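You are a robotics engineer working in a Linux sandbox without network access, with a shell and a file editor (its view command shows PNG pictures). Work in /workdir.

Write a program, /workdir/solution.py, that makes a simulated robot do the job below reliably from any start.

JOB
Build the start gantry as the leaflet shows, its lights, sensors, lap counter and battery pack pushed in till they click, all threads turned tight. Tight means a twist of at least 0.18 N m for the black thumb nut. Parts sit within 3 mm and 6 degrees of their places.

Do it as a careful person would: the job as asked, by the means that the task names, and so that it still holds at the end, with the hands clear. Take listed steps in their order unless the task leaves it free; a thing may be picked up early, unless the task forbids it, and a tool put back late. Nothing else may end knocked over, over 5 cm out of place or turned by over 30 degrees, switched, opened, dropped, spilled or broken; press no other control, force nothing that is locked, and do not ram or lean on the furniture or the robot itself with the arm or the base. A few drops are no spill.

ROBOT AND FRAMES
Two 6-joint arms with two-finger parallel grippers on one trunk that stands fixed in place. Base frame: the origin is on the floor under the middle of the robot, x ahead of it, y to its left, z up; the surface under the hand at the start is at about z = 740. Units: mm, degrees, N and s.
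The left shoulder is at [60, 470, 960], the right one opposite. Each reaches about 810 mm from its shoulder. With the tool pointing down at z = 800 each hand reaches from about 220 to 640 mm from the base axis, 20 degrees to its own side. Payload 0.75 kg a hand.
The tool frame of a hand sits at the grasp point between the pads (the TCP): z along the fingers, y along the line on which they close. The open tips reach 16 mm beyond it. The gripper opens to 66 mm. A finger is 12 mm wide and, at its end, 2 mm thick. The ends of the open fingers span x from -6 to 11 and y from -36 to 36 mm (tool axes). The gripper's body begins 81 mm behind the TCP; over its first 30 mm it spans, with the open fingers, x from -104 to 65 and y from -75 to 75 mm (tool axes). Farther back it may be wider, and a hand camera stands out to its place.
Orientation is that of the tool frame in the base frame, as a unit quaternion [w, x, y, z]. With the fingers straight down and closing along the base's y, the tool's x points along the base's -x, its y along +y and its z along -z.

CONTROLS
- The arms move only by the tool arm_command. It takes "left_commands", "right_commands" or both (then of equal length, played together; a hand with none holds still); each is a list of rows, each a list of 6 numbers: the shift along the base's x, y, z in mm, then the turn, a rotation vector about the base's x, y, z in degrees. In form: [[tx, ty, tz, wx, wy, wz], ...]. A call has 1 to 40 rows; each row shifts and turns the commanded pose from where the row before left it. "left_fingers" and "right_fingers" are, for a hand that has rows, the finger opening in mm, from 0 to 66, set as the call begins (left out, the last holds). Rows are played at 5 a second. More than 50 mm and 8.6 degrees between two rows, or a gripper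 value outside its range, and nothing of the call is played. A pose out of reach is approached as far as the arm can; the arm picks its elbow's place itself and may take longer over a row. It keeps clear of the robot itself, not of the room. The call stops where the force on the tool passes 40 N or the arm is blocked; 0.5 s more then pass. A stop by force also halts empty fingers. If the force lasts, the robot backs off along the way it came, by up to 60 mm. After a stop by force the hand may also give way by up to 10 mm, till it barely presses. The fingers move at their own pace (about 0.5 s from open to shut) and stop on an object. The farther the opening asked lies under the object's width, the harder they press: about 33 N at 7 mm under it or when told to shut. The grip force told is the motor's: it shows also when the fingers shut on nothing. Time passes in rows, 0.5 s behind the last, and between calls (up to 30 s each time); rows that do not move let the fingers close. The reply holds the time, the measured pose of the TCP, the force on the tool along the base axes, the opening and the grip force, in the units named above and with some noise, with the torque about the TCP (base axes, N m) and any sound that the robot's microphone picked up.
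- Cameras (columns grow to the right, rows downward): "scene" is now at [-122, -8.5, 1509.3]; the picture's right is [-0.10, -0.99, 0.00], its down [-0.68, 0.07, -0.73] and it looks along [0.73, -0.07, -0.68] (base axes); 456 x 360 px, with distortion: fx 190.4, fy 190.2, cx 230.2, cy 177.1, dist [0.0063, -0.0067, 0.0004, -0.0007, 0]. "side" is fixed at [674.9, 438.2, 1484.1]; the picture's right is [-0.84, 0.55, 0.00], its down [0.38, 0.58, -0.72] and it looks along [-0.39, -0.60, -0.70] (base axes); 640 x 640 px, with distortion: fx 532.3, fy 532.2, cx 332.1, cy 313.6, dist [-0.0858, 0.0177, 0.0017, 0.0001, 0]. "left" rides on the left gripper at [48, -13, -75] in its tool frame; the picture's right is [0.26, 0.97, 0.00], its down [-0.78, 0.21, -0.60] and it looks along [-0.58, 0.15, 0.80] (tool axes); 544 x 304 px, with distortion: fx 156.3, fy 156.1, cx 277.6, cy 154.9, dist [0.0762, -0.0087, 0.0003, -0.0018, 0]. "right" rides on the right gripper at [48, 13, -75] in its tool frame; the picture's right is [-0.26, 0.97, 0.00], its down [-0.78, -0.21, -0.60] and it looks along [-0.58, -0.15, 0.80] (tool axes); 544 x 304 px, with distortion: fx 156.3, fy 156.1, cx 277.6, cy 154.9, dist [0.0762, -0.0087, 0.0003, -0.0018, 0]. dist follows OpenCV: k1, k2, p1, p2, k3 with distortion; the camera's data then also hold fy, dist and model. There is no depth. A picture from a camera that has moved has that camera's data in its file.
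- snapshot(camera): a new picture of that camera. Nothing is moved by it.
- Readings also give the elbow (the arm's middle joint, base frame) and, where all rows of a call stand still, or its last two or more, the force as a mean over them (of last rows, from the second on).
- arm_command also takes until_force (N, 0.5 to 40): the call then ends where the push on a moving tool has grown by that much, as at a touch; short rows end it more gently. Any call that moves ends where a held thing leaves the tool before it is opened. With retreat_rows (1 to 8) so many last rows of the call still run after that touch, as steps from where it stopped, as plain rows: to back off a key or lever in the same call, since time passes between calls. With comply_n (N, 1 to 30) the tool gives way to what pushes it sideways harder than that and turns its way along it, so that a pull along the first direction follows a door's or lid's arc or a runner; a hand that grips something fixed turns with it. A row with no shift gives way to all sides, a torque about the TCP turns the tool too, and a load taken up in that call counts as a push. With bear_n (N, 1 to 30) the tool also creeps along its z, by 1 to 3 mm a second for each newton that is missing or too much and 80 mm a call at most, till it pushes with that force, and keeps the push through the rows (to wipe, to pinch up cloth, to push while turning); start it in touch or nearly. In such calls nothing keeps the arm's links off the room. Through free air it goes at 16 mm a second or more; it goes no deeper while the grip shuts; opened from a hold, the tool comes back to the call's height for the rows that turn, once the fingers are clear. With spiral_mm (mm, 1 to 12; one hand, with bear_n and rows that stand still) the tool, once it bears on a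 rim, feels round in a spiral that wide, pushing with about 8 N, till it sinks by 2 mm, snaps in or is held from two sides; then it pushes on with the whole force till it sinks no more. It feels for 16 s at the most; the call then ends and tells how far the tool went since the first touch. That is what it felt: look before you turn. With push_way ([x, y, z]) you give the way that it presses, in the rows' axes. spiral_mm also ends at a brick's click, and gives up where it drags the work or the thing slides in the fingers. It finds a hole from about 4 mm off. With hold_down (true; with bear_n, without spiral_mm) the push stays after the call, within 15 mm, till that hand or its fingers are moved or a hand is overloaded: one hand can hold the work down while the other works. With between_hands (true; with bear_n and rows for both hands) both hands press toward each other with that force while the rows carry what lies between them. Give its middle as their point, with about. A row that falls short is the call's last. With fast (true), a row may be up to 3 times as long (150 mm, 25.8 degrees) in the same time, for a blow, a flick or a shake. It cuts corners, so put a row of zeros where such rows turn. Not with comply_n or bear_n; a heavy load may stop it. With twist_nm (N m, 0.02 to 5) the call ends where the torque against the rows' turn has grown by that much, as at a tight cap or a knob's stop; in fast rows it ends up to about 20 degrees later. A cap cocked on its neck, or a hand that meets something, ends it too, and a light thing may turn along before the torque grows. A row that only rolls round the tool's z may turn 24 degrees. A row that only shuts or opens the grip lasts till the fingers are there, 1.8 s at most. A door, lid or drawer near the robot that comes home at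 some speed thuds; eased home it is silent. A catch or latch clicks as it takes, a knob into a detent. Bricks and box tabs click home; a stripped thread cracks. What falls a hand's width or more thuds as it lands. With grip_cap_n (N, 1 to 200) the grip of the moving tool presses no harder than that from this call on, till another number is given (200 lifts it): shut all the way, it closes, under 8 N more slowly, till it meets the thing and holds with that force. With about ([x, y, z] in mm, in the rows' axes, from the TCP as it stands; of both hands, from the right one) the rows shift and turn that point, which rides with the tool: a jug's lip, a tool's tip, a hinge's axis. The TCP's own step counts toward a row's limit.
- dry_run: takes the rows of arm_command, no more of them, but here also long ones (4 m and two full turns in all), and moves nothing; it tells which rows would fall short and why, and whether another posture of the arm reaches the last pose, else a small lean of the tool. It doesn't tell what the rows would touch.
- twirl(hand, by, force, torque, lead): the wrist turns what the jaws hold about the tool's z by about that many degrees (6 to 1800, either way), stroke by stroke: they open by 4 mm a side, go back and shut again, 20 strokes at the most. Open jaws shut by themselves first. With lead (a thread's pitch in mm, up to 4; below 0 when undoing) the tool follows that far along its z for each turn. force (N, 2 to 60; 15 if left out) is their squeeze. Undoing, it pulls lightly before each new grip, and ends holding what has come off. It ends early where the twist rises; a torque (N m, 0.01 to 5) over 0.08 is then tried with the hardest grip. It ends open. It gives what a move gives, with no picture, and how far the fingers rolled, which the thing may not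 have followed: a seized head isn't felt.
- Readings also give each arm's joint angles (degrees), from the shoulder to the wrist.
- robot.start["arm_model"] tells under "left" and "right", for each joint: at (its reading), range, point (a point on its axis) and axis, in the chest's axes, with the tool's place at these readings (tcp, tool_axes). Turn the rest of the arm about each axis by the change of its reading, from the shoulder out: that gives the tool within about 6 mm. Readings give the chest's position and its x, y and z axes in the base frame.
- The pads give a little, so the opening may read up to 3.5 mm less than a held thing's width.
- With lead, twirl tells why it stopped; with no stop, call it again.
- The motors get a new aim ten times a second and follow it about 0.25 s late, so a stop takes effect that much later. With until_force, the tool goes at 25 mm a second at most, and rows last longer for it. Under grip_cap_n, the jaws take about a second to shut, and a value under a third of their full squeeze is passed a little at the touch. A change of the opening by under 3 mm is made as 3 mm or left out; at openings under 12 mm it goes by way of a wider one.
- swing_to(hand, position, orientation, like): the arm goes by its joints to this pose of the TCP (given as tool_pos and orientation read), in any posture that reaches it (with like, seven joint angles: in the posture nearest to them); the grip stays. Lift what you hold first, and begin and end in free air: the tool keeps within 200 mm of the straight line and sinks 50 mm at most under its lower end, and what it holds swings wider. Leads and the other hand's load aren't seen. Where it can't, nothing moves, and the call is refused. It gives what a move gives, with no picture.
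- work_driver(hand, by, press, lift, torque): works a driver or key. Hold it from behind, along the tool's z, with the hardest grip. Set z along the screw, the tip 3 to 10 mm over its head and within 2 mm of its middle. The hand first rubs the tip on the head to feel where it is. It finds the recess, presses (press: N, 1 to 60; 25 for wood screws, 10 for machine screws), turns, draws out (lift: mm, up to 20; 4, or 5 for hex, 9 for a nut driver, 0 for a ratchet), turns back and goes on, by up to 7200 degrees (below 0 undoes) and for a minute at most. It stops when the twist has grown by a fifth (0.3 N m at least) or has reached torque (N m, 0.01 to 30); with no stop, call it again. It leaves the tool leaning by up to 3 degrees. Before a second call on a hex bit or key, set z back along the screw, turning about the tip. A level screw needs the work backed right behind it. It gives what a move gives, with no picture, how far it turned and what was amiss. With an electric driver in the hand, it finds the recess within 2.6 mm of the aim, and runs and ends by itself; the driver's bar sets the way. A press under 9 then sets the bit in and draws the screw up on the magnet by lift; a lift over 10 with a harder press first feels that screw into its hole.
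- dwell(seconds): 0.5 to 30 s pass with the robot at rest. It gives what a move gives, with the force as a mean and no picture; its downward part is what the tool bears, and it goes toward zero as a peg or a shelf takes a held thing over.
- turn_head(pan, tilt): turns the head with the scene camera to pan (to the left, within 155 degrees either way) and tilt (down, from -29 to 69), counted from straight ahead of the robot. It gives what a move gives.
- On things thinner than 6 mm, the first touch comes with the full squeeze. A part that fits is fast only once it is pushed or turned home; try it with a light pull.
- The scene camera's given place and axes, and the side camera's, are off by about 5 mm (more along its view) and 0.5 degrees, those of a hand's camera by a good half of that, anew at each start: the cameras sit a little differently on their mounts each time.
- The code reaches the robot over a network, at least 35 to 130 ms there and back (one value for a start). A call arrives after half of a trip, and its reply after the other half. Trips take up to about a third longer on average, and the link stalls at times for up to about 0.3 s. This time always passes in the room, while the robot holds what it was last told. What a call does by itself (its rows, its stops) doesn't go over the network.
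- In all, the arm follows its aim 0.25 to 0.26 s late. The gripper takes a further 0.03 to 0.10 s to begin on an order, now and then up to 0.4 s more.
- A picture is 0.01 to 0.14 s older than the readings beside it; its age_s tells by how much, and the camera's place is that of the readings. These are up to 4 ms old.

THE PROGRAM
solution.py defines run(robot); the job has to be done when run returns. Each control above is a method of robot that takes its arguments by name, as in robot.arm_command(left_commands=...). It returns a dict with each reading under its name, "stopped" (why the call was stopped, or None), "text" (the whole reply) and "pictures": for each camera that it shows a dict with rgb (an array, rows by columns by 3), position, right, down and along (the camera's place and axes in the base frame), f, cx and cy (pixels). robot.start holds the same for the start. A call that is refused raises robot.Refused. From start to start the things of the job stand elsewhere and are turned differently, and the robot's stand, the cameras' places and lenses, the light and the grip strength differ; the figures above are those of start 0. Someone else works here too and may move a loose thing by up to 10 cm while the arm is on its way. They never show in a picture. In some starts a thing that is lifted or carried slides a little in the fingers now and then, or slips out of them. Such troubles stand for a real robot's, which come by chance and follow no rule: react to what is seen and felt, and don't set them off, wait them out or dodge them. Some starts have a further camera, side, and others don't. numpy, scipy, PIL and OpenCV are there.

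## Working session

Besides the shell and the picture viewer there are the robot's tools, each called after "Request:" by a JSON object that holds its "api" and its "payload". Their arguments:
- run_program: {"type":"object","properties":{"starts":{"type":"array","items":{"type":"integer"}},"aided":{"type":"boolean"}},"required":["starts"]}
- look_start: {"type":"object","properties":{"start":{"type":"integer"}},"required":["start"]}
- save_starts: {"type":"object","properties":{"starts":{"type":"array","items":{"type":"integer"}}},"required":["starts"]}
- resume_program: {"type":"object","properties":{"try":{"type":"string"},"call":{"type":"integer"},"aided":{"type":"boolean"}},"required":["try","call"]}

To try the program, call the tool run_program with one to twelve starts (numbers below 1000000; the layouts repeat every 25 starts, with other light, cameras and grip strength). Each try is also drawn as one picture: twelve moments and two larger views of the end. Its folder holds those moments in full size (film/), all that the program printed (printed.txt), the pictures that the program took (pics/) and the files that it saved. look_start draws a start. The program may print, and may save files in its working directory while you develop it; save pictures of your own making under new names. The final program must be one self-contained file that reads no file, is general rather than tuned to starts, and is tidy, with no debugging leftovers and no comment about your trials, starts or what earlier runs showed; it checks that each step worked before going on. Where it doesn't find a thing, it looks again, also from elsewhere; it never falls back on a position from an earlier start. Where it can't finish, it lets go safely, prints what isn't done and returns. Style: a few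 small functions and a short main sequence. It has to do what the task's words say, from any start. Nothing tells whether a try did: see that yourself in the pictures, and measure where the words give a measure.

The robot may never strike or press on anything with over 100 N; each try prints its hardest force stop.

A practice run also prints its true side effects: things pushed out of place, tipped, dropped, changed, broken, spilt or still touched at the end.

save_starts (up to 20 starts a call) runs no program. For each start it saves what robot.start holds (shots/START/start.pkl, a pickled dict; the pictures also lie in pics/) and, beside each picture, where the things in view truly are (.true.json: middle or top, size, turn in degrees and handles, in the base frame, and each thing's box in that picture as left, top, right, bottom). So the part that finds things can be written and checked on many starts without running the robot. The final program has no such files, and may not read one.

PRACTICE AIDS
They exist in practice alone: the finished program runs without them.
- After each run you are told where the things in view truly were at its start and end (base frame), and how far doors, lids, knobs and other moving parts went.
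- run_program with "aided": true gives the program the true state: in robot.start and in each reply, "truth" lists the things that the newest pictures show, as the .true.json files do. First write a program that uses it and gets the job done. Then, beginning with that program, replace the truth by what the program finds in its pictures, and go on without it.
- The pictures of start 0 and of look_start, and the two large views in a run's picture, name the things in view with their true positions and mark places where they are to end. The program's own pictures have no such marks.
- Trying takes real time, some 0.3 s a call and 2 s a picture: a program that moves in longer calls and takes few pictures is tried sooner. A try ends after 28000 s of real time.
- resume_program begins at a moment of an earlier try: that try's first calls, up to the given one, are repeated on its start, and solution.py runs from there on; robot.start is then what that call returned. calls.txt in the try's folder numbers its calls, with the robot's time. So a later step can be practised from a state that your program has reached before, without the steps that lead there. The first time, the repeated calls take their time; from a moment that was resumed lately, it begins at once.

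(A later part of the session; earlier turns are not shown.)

```bash
cd /workdir; ls; ls dev dev/src; wc -l dev/src/*
```

```text
__pycache__
dev
kin0.py
pics
runs
shots
solution.py
start0
up.py
v
dev:
all30.sh
build.sh
cal.pkl
cal2.pkl
dims.py
dims2.py
e2.py
e3.py
fake.py
found.pkl
head.py
kin.py
lib.py
sh.py
src
t1.py
t10.py
t11.py
t12.py
t13.py
t14.py
t15.py
t16.py
t17.py
t18.py
t19.py
t2.py
t20.py
t21.py
t22.py
t23.py
t24.py
t25.py
t26.py
t27.py
t28.py
t29.py
t3.py
t30.py
t31.py
t4.py
t5.py
t6.py
t7.py
t8.py
t9.py
util.py
x0.py
x1.py
y0.py
y1.py
y2.py
y3.py
y4.py
yz.py
z0.py
z1.py

dev/src:
a_geom.py
b_shapes.py
c_models.py
d_vision.py
e_arm.py
f_world.py
g_look.py
h_find.py
   75 dev/src/a_geom.py
  106 dev/src/b_shapes.py
  101 dev/src/c_models.py
  229 dev/src/d_vision.py
  156 dev/src/e_arm.py
  161 dev/src/f_world.py
  143 dev/src/g_look.py
  135 dev/src/h_find.py
 1106 total
```

```bash
cd /workdir/dev; cat src/a_geom.py src/b_shapes.py src/c_models.py
```

```text
import cv2
import numpy as np
from scipy.optimize import least_squares
from scipy.spatial import ConvexHull
from scipy.spatial.transform import Rotation

# ---------------------------------------------------------------- geometry
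# A pose is a 4x4 matrix, or a stack of them; lengths are in mm and angles in degrees.

X, Y, Z = np.eye(3)


def unit(v):
    return np.asarray(v, float) / (np.linalg.norm(v, axis=-1, keepdims=True) + 1e-12)


def rot(vector):
    return Rotation.from_rotvec(np.array(vector, float), degrees=True).as_matrix()


def grid(*ranges):
    return np.stack(np.meshgrid(*ranges, indexing='ij'), -1).astype(float)


def rotvec(R):
    return Rotation.from_matrix(np.array(R[..., :3, :3])).as_rotvec(degrees=True)


def angle(a, b):
    return float(np.degrees(np.arccos(np.clip(unit(a) @ unit(b), -1, 1))))


def wrap(a, period=360.0):
    return (a + period / 2) % period - period / 2


def heading(v):
    return float(np.degrees(np.arctan2(v[1], v[0])))


def level(azimuth):
    return rot(azimuth * Z) @ X


def align(a, b):
    """The shortest turn that takes direction a to direction b."""
    return rot(unit(np.cross(a, b) + 1e-6 * Y) * angle(a, b))


def pose(p=(0, 0, 0), R=np.eye(3)):
    T = np.zeros(np.broadcast_shapes(np.shape(p)[:-1], np.shape(R)[:-2]) + (4, 4))
    T[..., :3, :3], T[..., :3, 3], T[..., 3, 3] = R, p, 1
    return T


def inv(T):
    return np.linalg.inv(T)


def apply(T, points):
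    return np.asarray(points) @ T[..., :3, :3].swapaxes(-1, -2) + (T[:, None, :3, 3] if T.ndim > 2 else T[:3, 3])


def shifted(T, shift):
    return pose(T[..., :3, 3] + shift, T[..., :3, :3])


def nudged(T, step):
    """T shifted by step[:3] and turned by step[3:] about its own origin, in the outer axes."""
    return pose(T[..., :3, 3] + step[..., :3], rot(step[..., 3:]) @ T[..., :3, :3])


def difference(A, B):
    """The step that nudges B onto A."""
    return np.concatenate([A[..., :3, 3] - B[..., :3, 3], rotvec(A[..., :3, :3] @ B[..., :3, :3].swapaxes(-1, -2))], -1)


# ---------------------------------------------------------------- shapes
# Every thing is a list of convex solids of one colour each.

# name: typical red, green and blue; hue and its tolerance; the ranges of saturation and of brightness
COLOURS = dict(table=((118, 148, 118), 120, 40, (0.11, 0.42), (45, 400)),
               mirror=((105, 125, 105), 0, 200, (-1, 2), (-99, 400)),
               plate=((82, 82, 82), 0, 200, (-1, 0.17), (50, 135)),
               white=((215, 213, 195), 20, 200, (-1, 0.17), (140, 400)),
               steel=((165, 160, 145), 30, 50, (-1, 0.33), (75, 400)),
               black=((32, 32, 32), 0, 200, (-1, 0.45), (-99, 72)),
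               pit=((35, 32, 28), 0, 200, (-1, 2), (-99, 85)),
               hand=((25, 25, 22), 0, 200, (-1, 2), (-99, 50)),
               red=((165, 42, 33), 2, 12, (0.45, 2), (35, 400)),
               orange=((205, 100, 30), 22, 10, (0.69, 2), (50, 400)),
               wood=((160, 112, 62), 30, 12, (0.35, 0.7), (40, 400)),
               yellow=((200, 165, 35), 48, 10, (0.5, 2), (50, 400)),
               green=((38, 135, 58), 133, 25, (0.46, 2), (30, 400)),
               blue=((42, 80, 150), 218, 22, (0.35, 2), (35, 400)),
               purple=((85, 42, 115), 275, 30, (0.28, 2), (25, 400)))
CODE = {name: i for i, name in enumerate(COLOURS)}
PALETTE = np.array([entry[0] for entry in COLOURS.values()], float)


class Solid:
    """A convex body. With `face` it is a print on a surface that looks that way."""

    def __init__(self, points, colour, face=None, traced=True):
        points = np.asarray(points, float)
        if face is not None:
            points = np.vstack([points, points - 0.02 * np.asarray(face)])
        hull = ConvexHull(points)
        planes = hull.equations
        self.points, self.colour, self.flat = points[hull.vertices], CODE[colour], face is not None
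        self.planes = planes[np.unique(planes.round(4) + 0.0, axis=0, return_index=True)[1]]
        self.middle = (points.min(0) + points.max(0)) / 2
        self.radius = np.linalg.norm(points - self.middle, axis=1).max()
        self.half, self.round = points.max(0) - self.middle, len(points) > 40
        self.facets = np.concatenate([points[hull.simplices], planes[:, None, :3]], 1)
        self.edges = []
        for i, neighbours in enumerate(hull.neighbors if traced else []):
            for k, j in enumerate(neighbours):
                n, m = planes[i, :3], planes[j, :3]
                if i < j and n @ m < 0.9999 and (face is None or max(n @ face, m @ face) > 0.99):
                    ends = points[np.delete(hull.simplices[i], k)]
                    self.edges.append(np.vstack([ends, n, m] if face is None else [ends, face, face]))

    def height(self, points):
        """About how far points lie outside the solid."""
        return (points @ self.planes[:, :3].T + self.planes[:, 3]).max(-1)

    def distance(self, points):
        """How far points lie outside the box or the upright cylinder round the solid."""
        offsets = np.abs(points - self.middle)
        if self.round:
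            offsets[:, :2] = np.hypot(offsets[:, :1], offsets[:, 1:2]) * [1, 0] - [0, 1e3]
        offsets -= self.half
        return np.linalg.norm(np.maximum(offsets, 0), axis=1) + np.minimum(offsets.max(1), 0)

    def entry(self, origin, rays):
        """How far each unit ray goes till it enters the solid."""
        slope = rays @ self.planes[:, :3].T
        t = -(self.planes[:, :3] @ origin + self.planes[:, 3]) / np.where(slope == 0, 1e-12, slope)
        first, last = np.where(slope < 0, t, 0).max(1), np.where(slope >= 0, t, np.inf).min(1)
        return np.where((first <= last) & (last > 0), first, np.inf)


class Shape:
    def __init__(self, *solids, dots=500):
        self.solids = solids
        self.edges = np.array([e for s in solids for e in s.edges]).reshape(-1, 4, 3)
        self.owner = np.array([i for i, s in enumerate(solids) for _ in s.edges], int)
        self.points = np.vstack([s.points for s in solids])
        self.middle = (self.points.min(0) + self.points.max(0)) / 2
        self.radius = np.linalg.norm(self.points - self.middle, axis=1).max()
        self.scatter(dots)

    def scatter(self, count):
        """Spread dots evenly over the outer surface, each with its normal and colour."""
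        a, b, c, normals = np.vstack([s.facets for s in self.solids]).transpose(1, 0, 2)
        owners = np.array([i for i, s in enumerate(self.solids) for _ in s.facets])
        areas = np.linalg.norm(np.cross(b - a, c - a), axis=1) / 2
        self.dot_area, k = areas.sum() / count, np.arange(count) + 0.5
        i = np.searchsorted(np.cumsum(areas), k * self.dot_area)
        u, v = np.sqrt((np.cumsum(areas)[i] - k * self.dot_area) / areas[i])[:, None], (k * 0.618034 % 1)[:, None]
        dots = a[i] + u * ((b - a)[i] + v * (c - b)[i])
        lifted = dots + np.multiply.outer([0.05, 0.1, 0.15, 0.2], normals[i]) - 0.01 * normals[i]
        bare = np.all([(s.height(lifted) > 0).all(0) | (owners[i] == j) for j, s in enumerate(self.solids)], 0)
        self.dots, self.normals = dots[bare], normals[i][bare]
        self.colours = np.array([s.colour for s in self.solids])[owners[i][bare]]


def box(xs, ys, zs, colour, **options):
    return Solid([(x, y, z) for x in np.atleast_1d(xs) for y in np.atleast_1d(ys) for z in np.atleast_1d(zs)],
                 colour, **options)


def lathe(profile, colour, x=0.0, y=0.0, **options):
    turns = np.radians(np.arange(7.5, 360, 15))
    return Solid([(x + 1.005 * r * np.cos(a), y + 1.005 * r * np.sin(a), z) for r, z in profile for a in turns],
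                 colour, **options)


def span(middle, width):
    return middle - width / 2, middle + width / 2


# ---------------------------------------------------------------- the things
# A thing's frame lies at the middle of its foot, with the axes that it has in the finished gantry.

TABLE, PLATE = 740.0, 6.0


def socket(x, y, outer, inner, top, colour):
    (a, b), (c, d), (e, f), (g, h) = span(x, outer[0]), span(y, outer[1]), span(x, inner[0]), span(y, inner[1])
    return [box(xs, ys, (PLATE, top), colour)
            for xs, ys in [((a, e), (c, d)), ((f, b), (c, d)), ((e, f), (c, g)), ((e, f), (h, d))]]


def base_shape(squares):
    solids = [box(span(0, 110), span(0, 350), (0, PLATE), 'plate'),
              box((9.5, 39.5), span(0, 239), PLATE + 0.2, 'black' if squares else 'mirror', face=Z)]
    solids += [box(span(14.5 + 10 * i, 10), span(9.955 * (11.5 - j), 9.955), PLATE + 0.25, 'white', face=Z)
               for i in range(3) for j in range(24) if squares and (i + j) % 2 == 0]
    solids += [box((-54.3, 2.3), span(y, 3.2), PLATE + 0.1, 'white', face=Z) for y in (-108, 0, 108)]
    solids += [] if squares else [box(span(0, 140), span(0, 380), 0, 'table', face=Z)]
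    solids += socket(-33, 137, (22.7, 54), (8, 33), 16.5, 'black')
    solids += socket(-33, -148, (26.3, 35.3), (18.3, 27.3), 21.8, 'black')
    for y in (-150, 150):
        solids += socket(25, y, (33.1, 33.1), (22.8, 22.8), 25.6, 'red')
    return Shape(*solids, dots=1200)


def post_shape():
    groove = box(11.05, span(0, 3.8), (24, 78), 'pit', face=X)
    return Shape(box(span(0, 22), span(0, 22), (0, 80), 'mirror'), box(span(0, 22), span(0, 22), 80.05, 'steel', face=Z),
                 lathe([(3, 80), (3, 106)], 'steel'),
                 *[Solid(groove.points @ rot(a * Z).T, 'pit', face=level(a)) for a in (0, 90, 180, 270)], dots=900)


def beam_shape():
    rings = [(85, 'blue', 12.5, 6.3), (40, 'red', 9.4, 3.2), (0, 'yellow', 9.4, 3.2), (-40, 'green', 9.4, 3.2),
             (-85, 'blue', 12.5, 6.3)]
    return Shape(box(span(0, 32), span(0, 332), (0, 16), 'white'),
                 *[lathe([(outer, 16.05)], colour, y=y, face=Z) for y, colour, outer, _ in rings],
                 *[lathe([(inner, 16.1)], 'pit', y=y, face=Z) for y, _, _, inner in rings],
                 *[lathe([(3.3, 16.1)], 'pit', y=y, face=Z) for y in (-150, 150)], dots=1500)


def light_shape(colour):
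    dome = [(11, 22)] + [(11 * np.cos(a), 36 + 8 * np.sin(a)) for a in np.radians([0, 20, 40, 60, 78])]
    return Shape(lathe([(1.2, 0), (3, 3), (3, 13)], 'steel'), lathe([(12, 13), (12, 22)], 'black'), lathe(dome, colour))


def finger_shape(side):
    tip = [(-0.2, 0, 16.1), (-0.2, 1.2, 16.1), (10.1, 0, 16), (10.1, 1.2, 16), (21.1, 4.4, -36), (21.1, 21.2, -36),
           (-23.9, 6, -55), (-23.9, 20, -55)]
    root = [(x, y, z) for x, z in [(21.1, -36), (25, -45), (30, -50), (32.5, -56), (30, -62), (-8, -62), (-8, -55)]
            for y in (7, 24)]
    return Shape(Solid(np.multiply(tip, [1, side, 1]), 'hand'), Solid(np.multiply(root, [1, side, 1]), 'hand', traced=False))


BASE, BLURRED_BASE, POST, BEAM = base_shape(True), base_shape(False), post_shape(), beam_shape()
LIGHTS = {colour: light_shape(colour) for colour in ('red', 'yellow', 'green')}
NUT = Shape(lathe([(8, 0), (8, 4.5)], 'black'), lathe([(13, 4.5), (13, 14.5)], 'black'))
SENSOR = Shape(lathe([(4.5, 0), (6, 1.5), (6, 22)], 'black'), lathe([(10, 22), (10, 35), (9, 37.2), (7, 38)], 'blue'))
COUNTER = Shape(box(span(0, 8), span(0, 32), (0, 10), 'black'), box(span(0, 18), span(0, 54), (10, 46), 'orange'),
                box(-9.05, span(0, 46), (17, 41), 'plate', face=-X))
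BATTERY = Shape(box(span(0, 17.5), span(0, 26.5), (0, 48), 'purple'), box(-8.8, span(0, 23), (18.5, 45), 'yellow', face=-X))
HOLDER = Shape(box((-75, 15), span(0, 140), (0, 24), 'wood'), box((15, 75), span(0, 140), (0, 6), 'wood'))
EASEL = pose(R=rot(27 * Y))
LEAFLET = Shape(box((0, 3), span(0, 420), (0, 297), 'white'))
FINGERS = {side: finger_shape(side) for side in (-1, 1)}


class Sort:
    """What the parts of one kind share.

    colour is the one to look for; fold is the symmetry about z; rests are the directions that may point up, each with
    the cost of setting the part down so; holds are (point, closing axis, width) for the fingers.
    """

    def __init__(self, name, count, shape, colour, fold, rests, holds):
        self.name, self.count, self.shape, self.colour = name, count, shape, CODE[colour]
        self.spins = pose(R=rot(np.outer(np.arange(fold) * 360 / fold, Z)))
        self.rests, self.holds = rests, holds

    def marks(self, turns):
        """From the part's origin to the middle of its colour as seen from above, for each turn."""
        own = self.shape.colours == self.colour
        weights = np.maximum(turns[:, 2] @ self.shape.normals[own].T + 0.3, 1e-3)
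        return np.einsum('nij,nj->ni', turns, weights @ self.shape.dots[own] / weights.sum(1, keepdims=True))


NEVER = np.inf
BEAMS = Sort('beam', 1, BEAM, 'yellow', 1, [(Z, 0)], [((0, 0, 8), X, 32)])
COUNTERS = Sort('lap counter', 1, COUNTER, 'orange', 1, [(X, 0), (-X, 0), (Y, 1), (-Y, 1), (-Z, 0.5), (Z, 2.5)],
                [((0, 0, 30), Y, 54), ((0, 0, 32), X, 18), ((0, 14, 30), X, 18), ((0, -14, 30), X, 18), ((0, 0, 23), Z, 46)])
BATTERIES = Sort('battery pack', 1, BATTERY, 'purple', 1, [(X, 0), (-X, 0), (Y, 0.2), (-Y, 0.2), (Z, 0.7), (-Z, 0.7)],
                 [((0, 0, z), axis, width) for z in (24, 35) for axis, width in [(Y, 26.5), (X, 17.5)]])
LAMPS = [Sort(colour + ' light', 1, shape, colour, 24, [(rot(4 * Y) @ X, 0.5), (Z, NEVER)], [((0, 0, 30), Y, 22)])
         for colour, shape in LIGHTS.items()]
SENSORS = Sort('lane sensor', 2, SENSOR, 'blue', 24, [(X, 0.5), (-Z, NEVER), (Z, NEVER)], [((0, 0, 30), Y, 20)])
POSTS = Sort('post', 2, POST, 'steel', 4, [(Z, 0), (X, 0)], [((0, 0, 62), Y, 22)])
NUTS = Sort('thumb nut', 2, NUT, 'black', 24, [(Z, 0), (-Z, 0)], [((0, 0, 9.5), Y, 26)])
SORTS = [BEAMS, COUNTERS, BATTERIES, *LAMPS, SENSORS, POSTS, NUTS]
```

```bash
cd /workdir/dev; cat src/d_vision.py src/e_arm.py
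```

```text
# ---------------------------------------------------------------- pictures and fitting

GAMMA = 1.35


class View:
    """A picture with its lens and the pose of its camera."""

    def __init__(self, picture, camera=None):
        self.rgb = np.asarray(picture['rgb'], np.float32)
        self.focal = np.array([picture['f'], picture.get('fy', picture['f'])])
        self.centre = np.array([picture['cx'], picture['cy']])
        self.lens = np.array(picture.get('dist', np.zeros(5)), float)
        axes = np.column_stack([picture['right'], picture['down'], picture['along']])
        self.given = pose(picture['position'], Rotation.from_matrix(axes).as_matrix())
        self.camera = self.given if camera is None else camera
        self.size = np.array(self.rgb.shape[1::-1])

    def pixels(self, points):
        """Pixels of points given in the camera's frame."""
        depth = np.maximum(points[..., 2], 1e-3)
        x, y = points[..., 0] / depth, points[..., 1] / depth
        k1, k2, p1, p2, k3 = self.lens
        r2 = np.minimum(x * x + y * y, 5.0)
        gain = 1 + r2 * (k1 + r2 * (k2 + r2 * k3))
        bent = [x * gain + 2 * p1 * x * y + p2 * (r2 + 2 * np.minimum(x * x, 5)),
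                y * gain + 2 * p2 * x * y + p1 * (r2 + 2 * np.minimum(y * y, 5))]
        return np.where(points[..., 2:] > 1, np.stack(bent, -1) * self.focal + self.centre, -1e4)

    def project(self, points):
        return self.pixels(apply(inv(self.camera), points))

    def rays(self, pixels):
        """Unit rays through pixels, in the camera's frame."""
        goal = (np.asarray(pixels, float) - self.centre) / self.focal
        flat = goal.copy()
        for _ in range(8):
            ahead = np.concatenate([flat, np.ones_like(flat[..., :1])], -1)
            flat += 0.85 * (goal - (self.pixels(10 * ahead) - self.centre) / self.focal)
        return unit(np.concatenate([flat, np.ones_like(flat[..., :1])], -1))

    def on_plane(self, pixels, z):
        rays = self.rays(pixels) @ self.camera[:3, :3].T
        return self.camera[:3, 3] + rays * (z - self.camera[2, 3]) / np.minimum(rays[..., 2:], -1e-3)

    def inside(self, pixels, margin=2):
        return ((pixels >= margin) & (pixels <= self.size - 1 - margin)).all(-1)

    def sample(self, pixels, image=None):
        grid = pixels.astype(np.float32)
        return cv2.remap(self.rgb if image is None else image, grid[..., 0], grid[..., 1], cv2.INTER_CUBIC,
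                         borderMode=cv2.BORDER_REPLICATE)

    def balance(self, table):
        """Take out the colour cast, so that the points `table` have the table's colour, and class the pixels."""
        pixels = self.project(table)
        seen = self.sample(pixels[self.inside(pixels)][None])[0]
        seen = seen[(seen[:, 1] > 1.04 * np.maximum(seen[:, 0], seen[:, 2])) & (seen[:, 1] > 60)]
        if len(seen) > 10:
            self.rgb *= (PALETTE[CODE['table']] / np.median(seen, 0)).astype(np.float32)
        hue, saturation, brightness = cv2.split(cv2.cvtColor(cv2.GaussianBlur(self.rgb, (0, 0), 0.6), cv2.COLOR_RGB2HSV))

        def within(values, low, high, softness):
            return np.clip(np.minimum(values - low, high - values) / softness + 0.5, 0, 1)

        pale = within(saturation, -1, 0.135, 0.04)
        self.likeness = np.array([200 * np.maximum(within(wrap(hue - middle), -width, width, 6), pale)
                                  * within(saturation, *rich, 0.08) * within(brightness, *bright, 24) - 100
                                  for _, middle, width, rich, bright in COLOURS.values()], np.int8)
        self.likeness[CODE['mirror']] = np.minimum(self.likeness[CODE['table']], 0) // 3
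        self.explain([])

    def explain(self, things):
        """Rate each pixel for each colour from -100 to 100; with 0 where known things hide it or account for it."""
        self.evidence = self.likeness.copy()
        for shape, T in things:
            masks = {}
            for solid in shape.solids:
                pixels = self.pixels(apply(T, solid.points))
                if (pixels > -1e4).all():
                    mask = masks.setdefault(solid.colour, np.zeros(self.rgb.shape[:2], np.uint8))
                    cv2.fillConvexPoly(mask, cv2.convexHull(pixels.round().astype(np.int32)), 1)
            for colour, mask in masks.items():
                mask = cv2.dilate(mask, np.ones((3, 3), np.uint8))
                for image in self.evidence[:CODE['red']] if colour < CODE['red'] else self.evidence[colour:colour + 1]:
                    image[(mask > 0) & (image > 0)] = 0
                if colour == CODE['hand']:
                    self.evidence[:, mask > 0] = 0


def match(shape, poses, views):
    """For each pose: the evidence for the shape's colours where it would appear, and how much of it was seen."""
    score, seen = np.zeros((2, len(poses)))
    for view in views:
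        T = (inv(view.camera) @ poses).astype(np.float32)
        points = apply(T, shape.dots.astype(np.float32))
        facing = -np.einsum('nmk,nmk->nm', shape.normals.astype(np.float32) @ T[:, :3, :3].swapaxes(1, 2), points)
        n, m = np.nonzero(facing > 0)
        points = points[n, m]
        pixels = view.pixels(points)
        areas = shape.dot_area * view.focal[0] ** 2 * facing[n, m] / np.linalg.norm(points, axis=1) ** 3
        u, v = np.clip(pixels + 0.5, 0, view.size - 1).astype(int).T
        values = 0.01 * view.evidence[shape.colours[m], v, u] * view.inside(pixels, 0)
        score += np.bincount(n, areas * values, len(poses))
        seen += np.bincount(n, areas * np.abs(values), len(poses))
    return score, seen


def climb(shape, poses, views, spread, rounds=9, brood=24):
    """Improve each pose by random steps about the shape's middle, of shrinking size. Returns the best first."""
    centre, rng = pose(shape.middle), np.random.default_rng(0)
    poses = poses @ centre
    for size in np.geomspace(1, 0.15, rounds):
        steps = rng.normal(size=(len(poses), brood, 6)) * size * np.asarray(spread)
        steps[:, 0] = 0
        trials = nudged(np.repeat(poses, brood, 0), steps.reshape(-1, 6))
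        scores = match(shape, trials @ inv(centre), views)[0].reshape(-1, brood)
        poses = trials.reshape(-1, brood, 4, 4)[np.arange(len(poses)), scores.argmax(1)]
    return poses[np.argsort(-scores.max(1))] @ inv(centre)


def cast(things, rays):
    """For camera rays and (shape, pose in the camera's frame) pairs: depth, thing, solid and colour hit first."""
    depth = np.full(len(rays), np.inf)
    hit = np.tile([-1, -1, CODE['table']], (len(rays), 1))
    for i, (shape, T) in enumerate(things):
        origin, local = inv(T)[:3, 3], rays @ T[:3, :3]

        def passing(body, among):
            offset = body.middle - origin
            return among[offset @ offset - (local[among] @ offset) ** 2 < body.radius ** 2]

        near = passing(shape, np.arange(len(rays)))
        for j, solid in enumerate(shape.solids if len(near) else []):
            index = passing(solid, near)
            t = solid.entry(origin, local[index])
            nearer = t < depth[index]
            depth[index[nearer]], hit[index[nearer]] = t[nearer], (i, j, solid.colour)
    return depth, hit[:, 0], hit[:, 1], hit[:, 2]


def outline(view, things, which, spacing):
    """Visible points on the colour edges of things[which]: model points, pixels, normals and colour steps."""
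    shape, T = things[which]
    a, b, n, m = shape.edges.transpose(1, 0, 2)
    sight = inv(T)[:3, 3] - a
    front, other = (n * sight).sum(1) > 0, (m * sight).sum(1) > 0
    sharp = ((n * m).sum(1) < 0.6) | (n == m).all(1)
    shown = (front != other) | (front & sharp)
    a, b, owner = a[shown], b[shown], shape.owner[shown]
    ends = apply(T, a), apply(T, b)
    length = np.linalg.norm(unit(ends[0]) - unit(ends[1]), axis=1) * view.focal[0]
    marks = np.arange(spacing / 2, length.sum(), spacing)
    i = np.searchsorted(np.cumsum(length), marks)
    points = b[i] + (a - b)[i] * ((np.cumsum(length)[i] - marks) / length[i])[:, None]
    seen = apply(T, points)
    pixels = view.pixels(seen)
    normals = unit(view.pixels(apply(T, points + 0.05 * unit(b - a)[i])) - pixels) @ [[0, 1], [-1, 0]]
    good = view.inside(pixels, 3)
    points, seen, pixels, normals, owner = points[good], seen[good], pixels[good], normals[good], owner[i][good]
    sides = [cast(things, view.rays(pixels + s * normals)) for s in (-1.0, 1.0)]
    own = [(thing == which) & (solid == owner) for _, thing, solid, _ in sides]
    hidden = [~o & (s[0] < np.linalg.norm(seen, axis=1) - 3) & ((s[1] != which) | (s[3] == CODE['hand']))
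              for o, s in zip(own, sides)]
    steps = PALETTE[sides[1][3]] - PALETTE[sides[0][3]]
    good = (own[0] != own[1]) & ~hidden[0] & ~hidden[1] & (np.linalg.norm(steps, axis=1) > 40)
    return points[good], pixels[good], normals[good], steps[good]


def find_edges(view, pixels, normals, steps, reach):
    """Along each normal, the three places most like the expected colour step, and how like it they are."""
    s = np.arange(-reach - 1.0, reach + 1.01, 0.5)
    lines = pixels[:, None] + s[:, None] * normals[:, None]
    aside = 0.7 * normals[:, None, ::-1] * [1, -1]
    profile = (view.sample(lines - aside) + view.sample(lines) + view.sample(lines + aside)) / 3
    mean = np.maximum(profile.mean(1, keepdims=True), 25)
    profile = mean * (np.maximum(profile, 0) / mean) ** GAMMA / GAMMA
    change = profile[:, 2:] - profile[:, :-2]
    rise = (change * unit(steps)[:, None]).sum(2)
    likeness = np.clip(rise / (np.linalg.norm(change, axis=2) + 1), 0, 1) ** 3
    strength = np.minimum(rise / (0.2 * np.linalg.norm(steps, axis=1, keepdims=True)), 1 + rise / 300) * likeness
    before, here, after = rise[:, :-2], rise[:, 1:-1], rise[:, 2:]
    strength = np.where((here >= before) & (here > after) & (here > 5), strength[:, 1:-1], 0)
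    places = s[2:-2] + 0.25 * (before - after) / np.minimum(before - 2 * here + after, -1e-6)
    best = np.argsort(-strength, axis=1)[:, :3]
    return np.take_along_axis(places, best, 1), np.take_along_axis(strength, best, 1)


def fit_edges(views, arrange, fitted, spread, reaches=(6, 3, 2), spacing=2.5, noise=0.7):
    """Find the parameters x (prior: 0 +- spread) for which the things' edges lie on the pictures' edges.

    arrange(x) gives, for each view, (shape, pose in the camera's frame) pairs; `fitted` says which are traced.
    Returns x, its covariance, and for each traced thing the number of edge points and the share that agree.
    """
    spread = np.asarray(spread, float)
    x, information = np.zeros(len(spread)), np.diag(spread ** -2.0)
    counts = np.zeros((len(fitted), 2))
    for reach in reaches:
        scenes, data = arrange(x), []
        for v, view in enumerate(views):
            for k, which in enumerate(fitted):
                points, pixels, normals, steps = outline(view, scenes[v], which, spacing)
                if len(points):
                    data.append((v, k, points, pixels, normals, *find_edges(view, pixels, normals, steps, reach)))
        if not data:
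            break

        def offsets(x):
            scenes = arrange(x)
            return np.concatenate([((views[v].pixels(apply(scenes[v][fitted[k]][1], points)) - pixels) * normals).sum(1)
                                   for v, k, points, pixels, normals, *_ in data])

        places, strengths = (np.vstack([d[i] for d in data]) for i in (5, 6))
        start, origin = x.copy(), offsets(x)
        J = np.column_stack([(offsets(x + 0.01 * s * e) - origin) / (0.01 * s) for s, e in zip(spread, np.eye(len(x)))])
        for width in np.r_[np.geomspace(reach, 0.7, 8), 0.7, 0.7]:
            misses = places - (origin + J @ (x - start))[:, None]
            weights = strengths / (1 + (misses / width) ** 2) ** 2
            best = np.arange(len(misses)), weights.argmax(1)
            miss, weight = misses[best], weights[best] / noise ** 2
            information = J.T @ (J * weight[:, None]) + np.diag(spread ** -2.0)
            x = x + np.linalg.solve(information, J.T @ (weight * miss) - x / spread ** 2)
        agree = (np.abs(miss) < 0.9) & (strengths[best] > 0.25)
        owner = np.concatenate([np.full(len(d[2]), d[1]) for d in data])
        counts = np.array([[(owner == k).sum(), agree[owner == k].sum() / max((owner == k).sum(), 1)]
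                           for k in range(len(fitted))])
    return x, np.linalg.inv(information), counts


# ---------------------------------------------------------------- kinematics
# These functions take and give stacks of joint angles and poses.

SIDES = dict(left=-1.0, right=1.0)
UPPER_ARM, FOREARM, HAND_LENGTH = np.array([59.6, 0, 300]), 300.0, 199.75
LOWEST, HIGHEST = np.array([[-150, -95, 22, -166, 16, -166], [150, 64, 168, 166, 119, 166]])


def shoulder(side):
    return np.array([60, -470 * side, 960])


def chain(side, q):
    """The tool's poses, and a point on and the direction of each joint's axis."""
    frames, axes = [np.eye(3)], []
    for angles, axis in zip(np.atleast_2d(q).T, (side * Z, Y, Y, side * Z, Y, side * Z)):
        frames.append(frames[-1] @ rot(np.outer(angles, axis)))
        axes.append(frames[-1] @ axis)
    elbow = shoulder(side) + frames[2] @ UPPER_ARM
    wrist, root = elbow + FOREARM * frames[3] @ Z, shoulder(side) + 0 * elbow
    tool = pose(wrist + HAND_LENGTH * frames[6] @ Z, frames[6])
    return tool, np.stack([root, root, elbow, wrist, wrist, wrist], 1), np.stack(axes, 1)


def unchain(side, T):
    """Joint angles for the tool's poses; NaN where they are out of reach."""
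    x, y, z = (T[:, :3, 3] - HAND_LENGTH * T[:, :3, 2] - shoulder(side)).T
    upper, crook = np.linalg.norm(UPPER_ARM), np.arctan2(UPPER_ARM[0], UPPER_ARM[2])
    cosine = (x * x + y * y + z * z - upper ** 2 - FOREARM ** 2) / (2 * upper * FOREARM)
    bend = np.arccos(np.clip(cosine, -1, 1))
    lift = np.arctan2(np.hypot(x, y), z) - np.arctan2(FOREARM * np.sin(bend), upper + FOREARM * np.cos(bend))
    waist = np.arctan2(y, x)
    M = (rot(np.outer(np.degrees(waist), Z)) @ rot(np.outer(np.degrees(lift + bend), Y))).transpose(0, 2, 1) @ T[:, :3, :3]
    q = np.column_stack([side * waist, lift - crook, bend + crook, side * np.arctan2(M[:, 1, 2], M[:, 0, 2]),
                         np.arccos(np.clip(M[:, 2, 2], -1, 1)), side * np.arctan2(M[:, 2, 1], -M[:, 2, 0])])
    return np.where(cosine[:, None] < 1, np.degrees(q), np.nan)


def jacobian(side, q, point):
    """The shift of a point that rides with the tool, and the tool's turn, for a degree of each joint."""
    _, origins, axes = chain(side, q)
    return np.vstack([np.radians(np.cross(axes[0], point - origins[0])).T, axes[0].T])


def gravity(side, q):
    """The moment of the arm's own weight on each joint, in N m."""
    tool, origins, axes = chain(side, q)
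    links = [((origins[:, 0] + origins[:, 2]) / 2, 2), ((origins[:, 2] + origins[:, 3]) / 2, 3),
             (tool[:, :3] @ [-10, 0, -130, 1], 6)]
    return sum((axes * np.cross(middle[:, None] - origins, -0.0078 * Z)).sum(2) * (np.arange(6) < borne_by)
               for middle, borne_by in links)


# ---------------------------------------------------------------- the arms

MOUNTS = dict(left=pose([48.2, -12.7, -74.6], rot([-31.13, -23.98, 72.42])),
              right=pose([48.2, 12.7, -74.6], rot([-25.67, -33.36, 100.78])))
DROOP = np.array([0.3, 0.157, 0.118, 1.0, 0.44, 1.0])  # degrees that a joint sinks under its command for each N m
PLAY = np.array([0.1, 0.18, 0.2, 0.05, 0.07, 0.05])    # degrees that a command leads before the joint's friction yields
GRIND = np.array([0, 0.08, 0.05, 0, 0.17, 0])          # and more of them for each N m


class Flaws:
    """How an arm differs from its readings: joint zeros, sag, the place of its foot and its camera's seat."""

    SPREAD = np.r_[1.2, 0.7, 0.7, 3, 3, 3, 0.01, 0.1, 0.15, 0.7, 0.7, 0.7, 14, 12, 4, 2, 2, 4, 0.3, 0.3, 0.3]

    def __init__(self, name, values=np.zeros(21)):
        self.side, self.values = SIDES[name], values
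        self.zeros, self.sag, self.foot = values[:6], values[6:12], values[12:15]
        self.mount = MOUNTS[name] @ pose(values[15:18], rot(values[18:]))

    def tools(self, q):
        return pose(self.foot) @ chain(self.side, q + self.zeros + self.sag * gravity(self.side, q))[0]

    def joints(self, tools):
        q = unchain(self.side, pose(-self.foot) @ tools.reshape(-1, 4, 4)) - self.zeros
        return q - self.sag * gravity(self.side, np.nan_to_num(q))


class Arm:
    """One arm. `aim` is its commanded pose where that is known, `grip` the pose of the held part in the tool's frame."""

    def __init__(self, world, name):
        self.world, self.robot, self.name, self.side = world, world.robot, name, SIDES[name]
        self.flaws, self.aim, self.held, self.grip = Flaws(name), None, None, None
        self.read(self.robot.start)

    def read(self, reply):
        """Take in a reply; the tool's pose refines the coarsely rounded joint angles."""
        q = np.delete(np.array(reply[self.name + '_joint angles'], float), 2)
        turn = Rotation.from_quat(np.roll(reply[self.name + '_orientation'], -1)).as_matrix()
        told, weights = pose(reply[self.name + '_tool_pos'], turn), np.repeat([0.4, 0.7], 3)
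        J = jacobian(self.side, q, told[:3, 3]) * weights[:, None]
        self.q = q + np.linalg.solve(J.T @ J + np.eye(6), J.T @ (weights * difference(told, chain(self.side, q)[0][0])))
        self.width, self.force = reply[self.name + '_grip_width'], np.array(reply[self.name + '_force'])
        self.moment = np.array(reply[self.name + '_moment'])
        return reply

    @property
    def tool(self):
        return self.flaws.tools(self.q[None])[0]

    def command(self, rows, **options):
        reply = self.read(self.robot.arm_command(**{self.name + '_commands': np.asarray(rows).tolist()}, **options))
        if reply['stopped']:
            self.aim = None
            raise Trouble(reply['stopped'])
        return reply

    def fingers(self, opening, rows=3):
        if self.aim is None:
            self.anchor()
        self.command(np.zeros((rows, 6)), **{self.name + '_fingers': float(np.clip(opening, 0, 66))})

    def eased(self, q, way=0):
        """The commands that bring the joints to q as they move that way, or let them hang there at rest."""
        moments = gravity(self.side, q)
        return q - DROOP * moments + way * (PLAY + GRIND * np.abs(moments))

    def anchor(self):
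        """Make the commanded pose known again, as is needed at the start and after a stop."""
        aim = chain(self.side, self.eased(self.q))[0][0]
        turn = np.roll(Rotation.from_matrix(aim[:3, :3]).as_quat(), 1)
        self.read(self.robot.swing_to(hand=self.name, position=aim[:3, 3].tolist(), orientation=turn.tolist()))
        self.aim = aim

    def play(self, commands, **options):
        """Send joint commands as rows, split where they are too long."""
        if self.aim is None:
            self.anchor()
        aims = [self.aim]
        for goal in chain(self.side, commands)[0]:
            step = difference(goal, aims[-1])
            parts = int(max(np.linalg.norm(step[:3]) / 45, np.linalg.norm(step[3:]) / 8.4)) + 1
            aims += list(nudged(aims[-1], np.outer(np.arange(1, parts + 1) / parts, step)))
        for first in range(0, len(aims) - 1, 40):
            batch = np.array(aims[first:first + 41])
            self.command(difference(batch[1:], batch[:-1]), **options)
            self.aim = batch[-1]

    def follow(self, path, **options):
        """Move through joint angles, each joint's command leading by its play."""
        steps = np.diff(np.vstack([self.q, path]), axis=0)
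        commands = self.eased(path, np.where(np.abs(steps) > 0.02, np.sign(steps), 0))
        self.play(np.vstack([commands, commands[-1]]), **options)

    def between(self, start, goal, pace=1.0):
        """Joint angles from start to goal in steps that fit into rows, slowing down at the end."""
        tools = chain(self.side, np.linspace(start, goal, 21))[0]
        steps = difference(tools[1:], tools[:-1]).reshape(-1, 2, 3)
        count = int(20 * (np.linalg.norm(steps, axis=2) / [32, 6]).max() / pace) + 1
        shares = np.r_[np.arange(1, count), count - 0.3, count] / count
        return start + np.outer(shares, goal - start)
```

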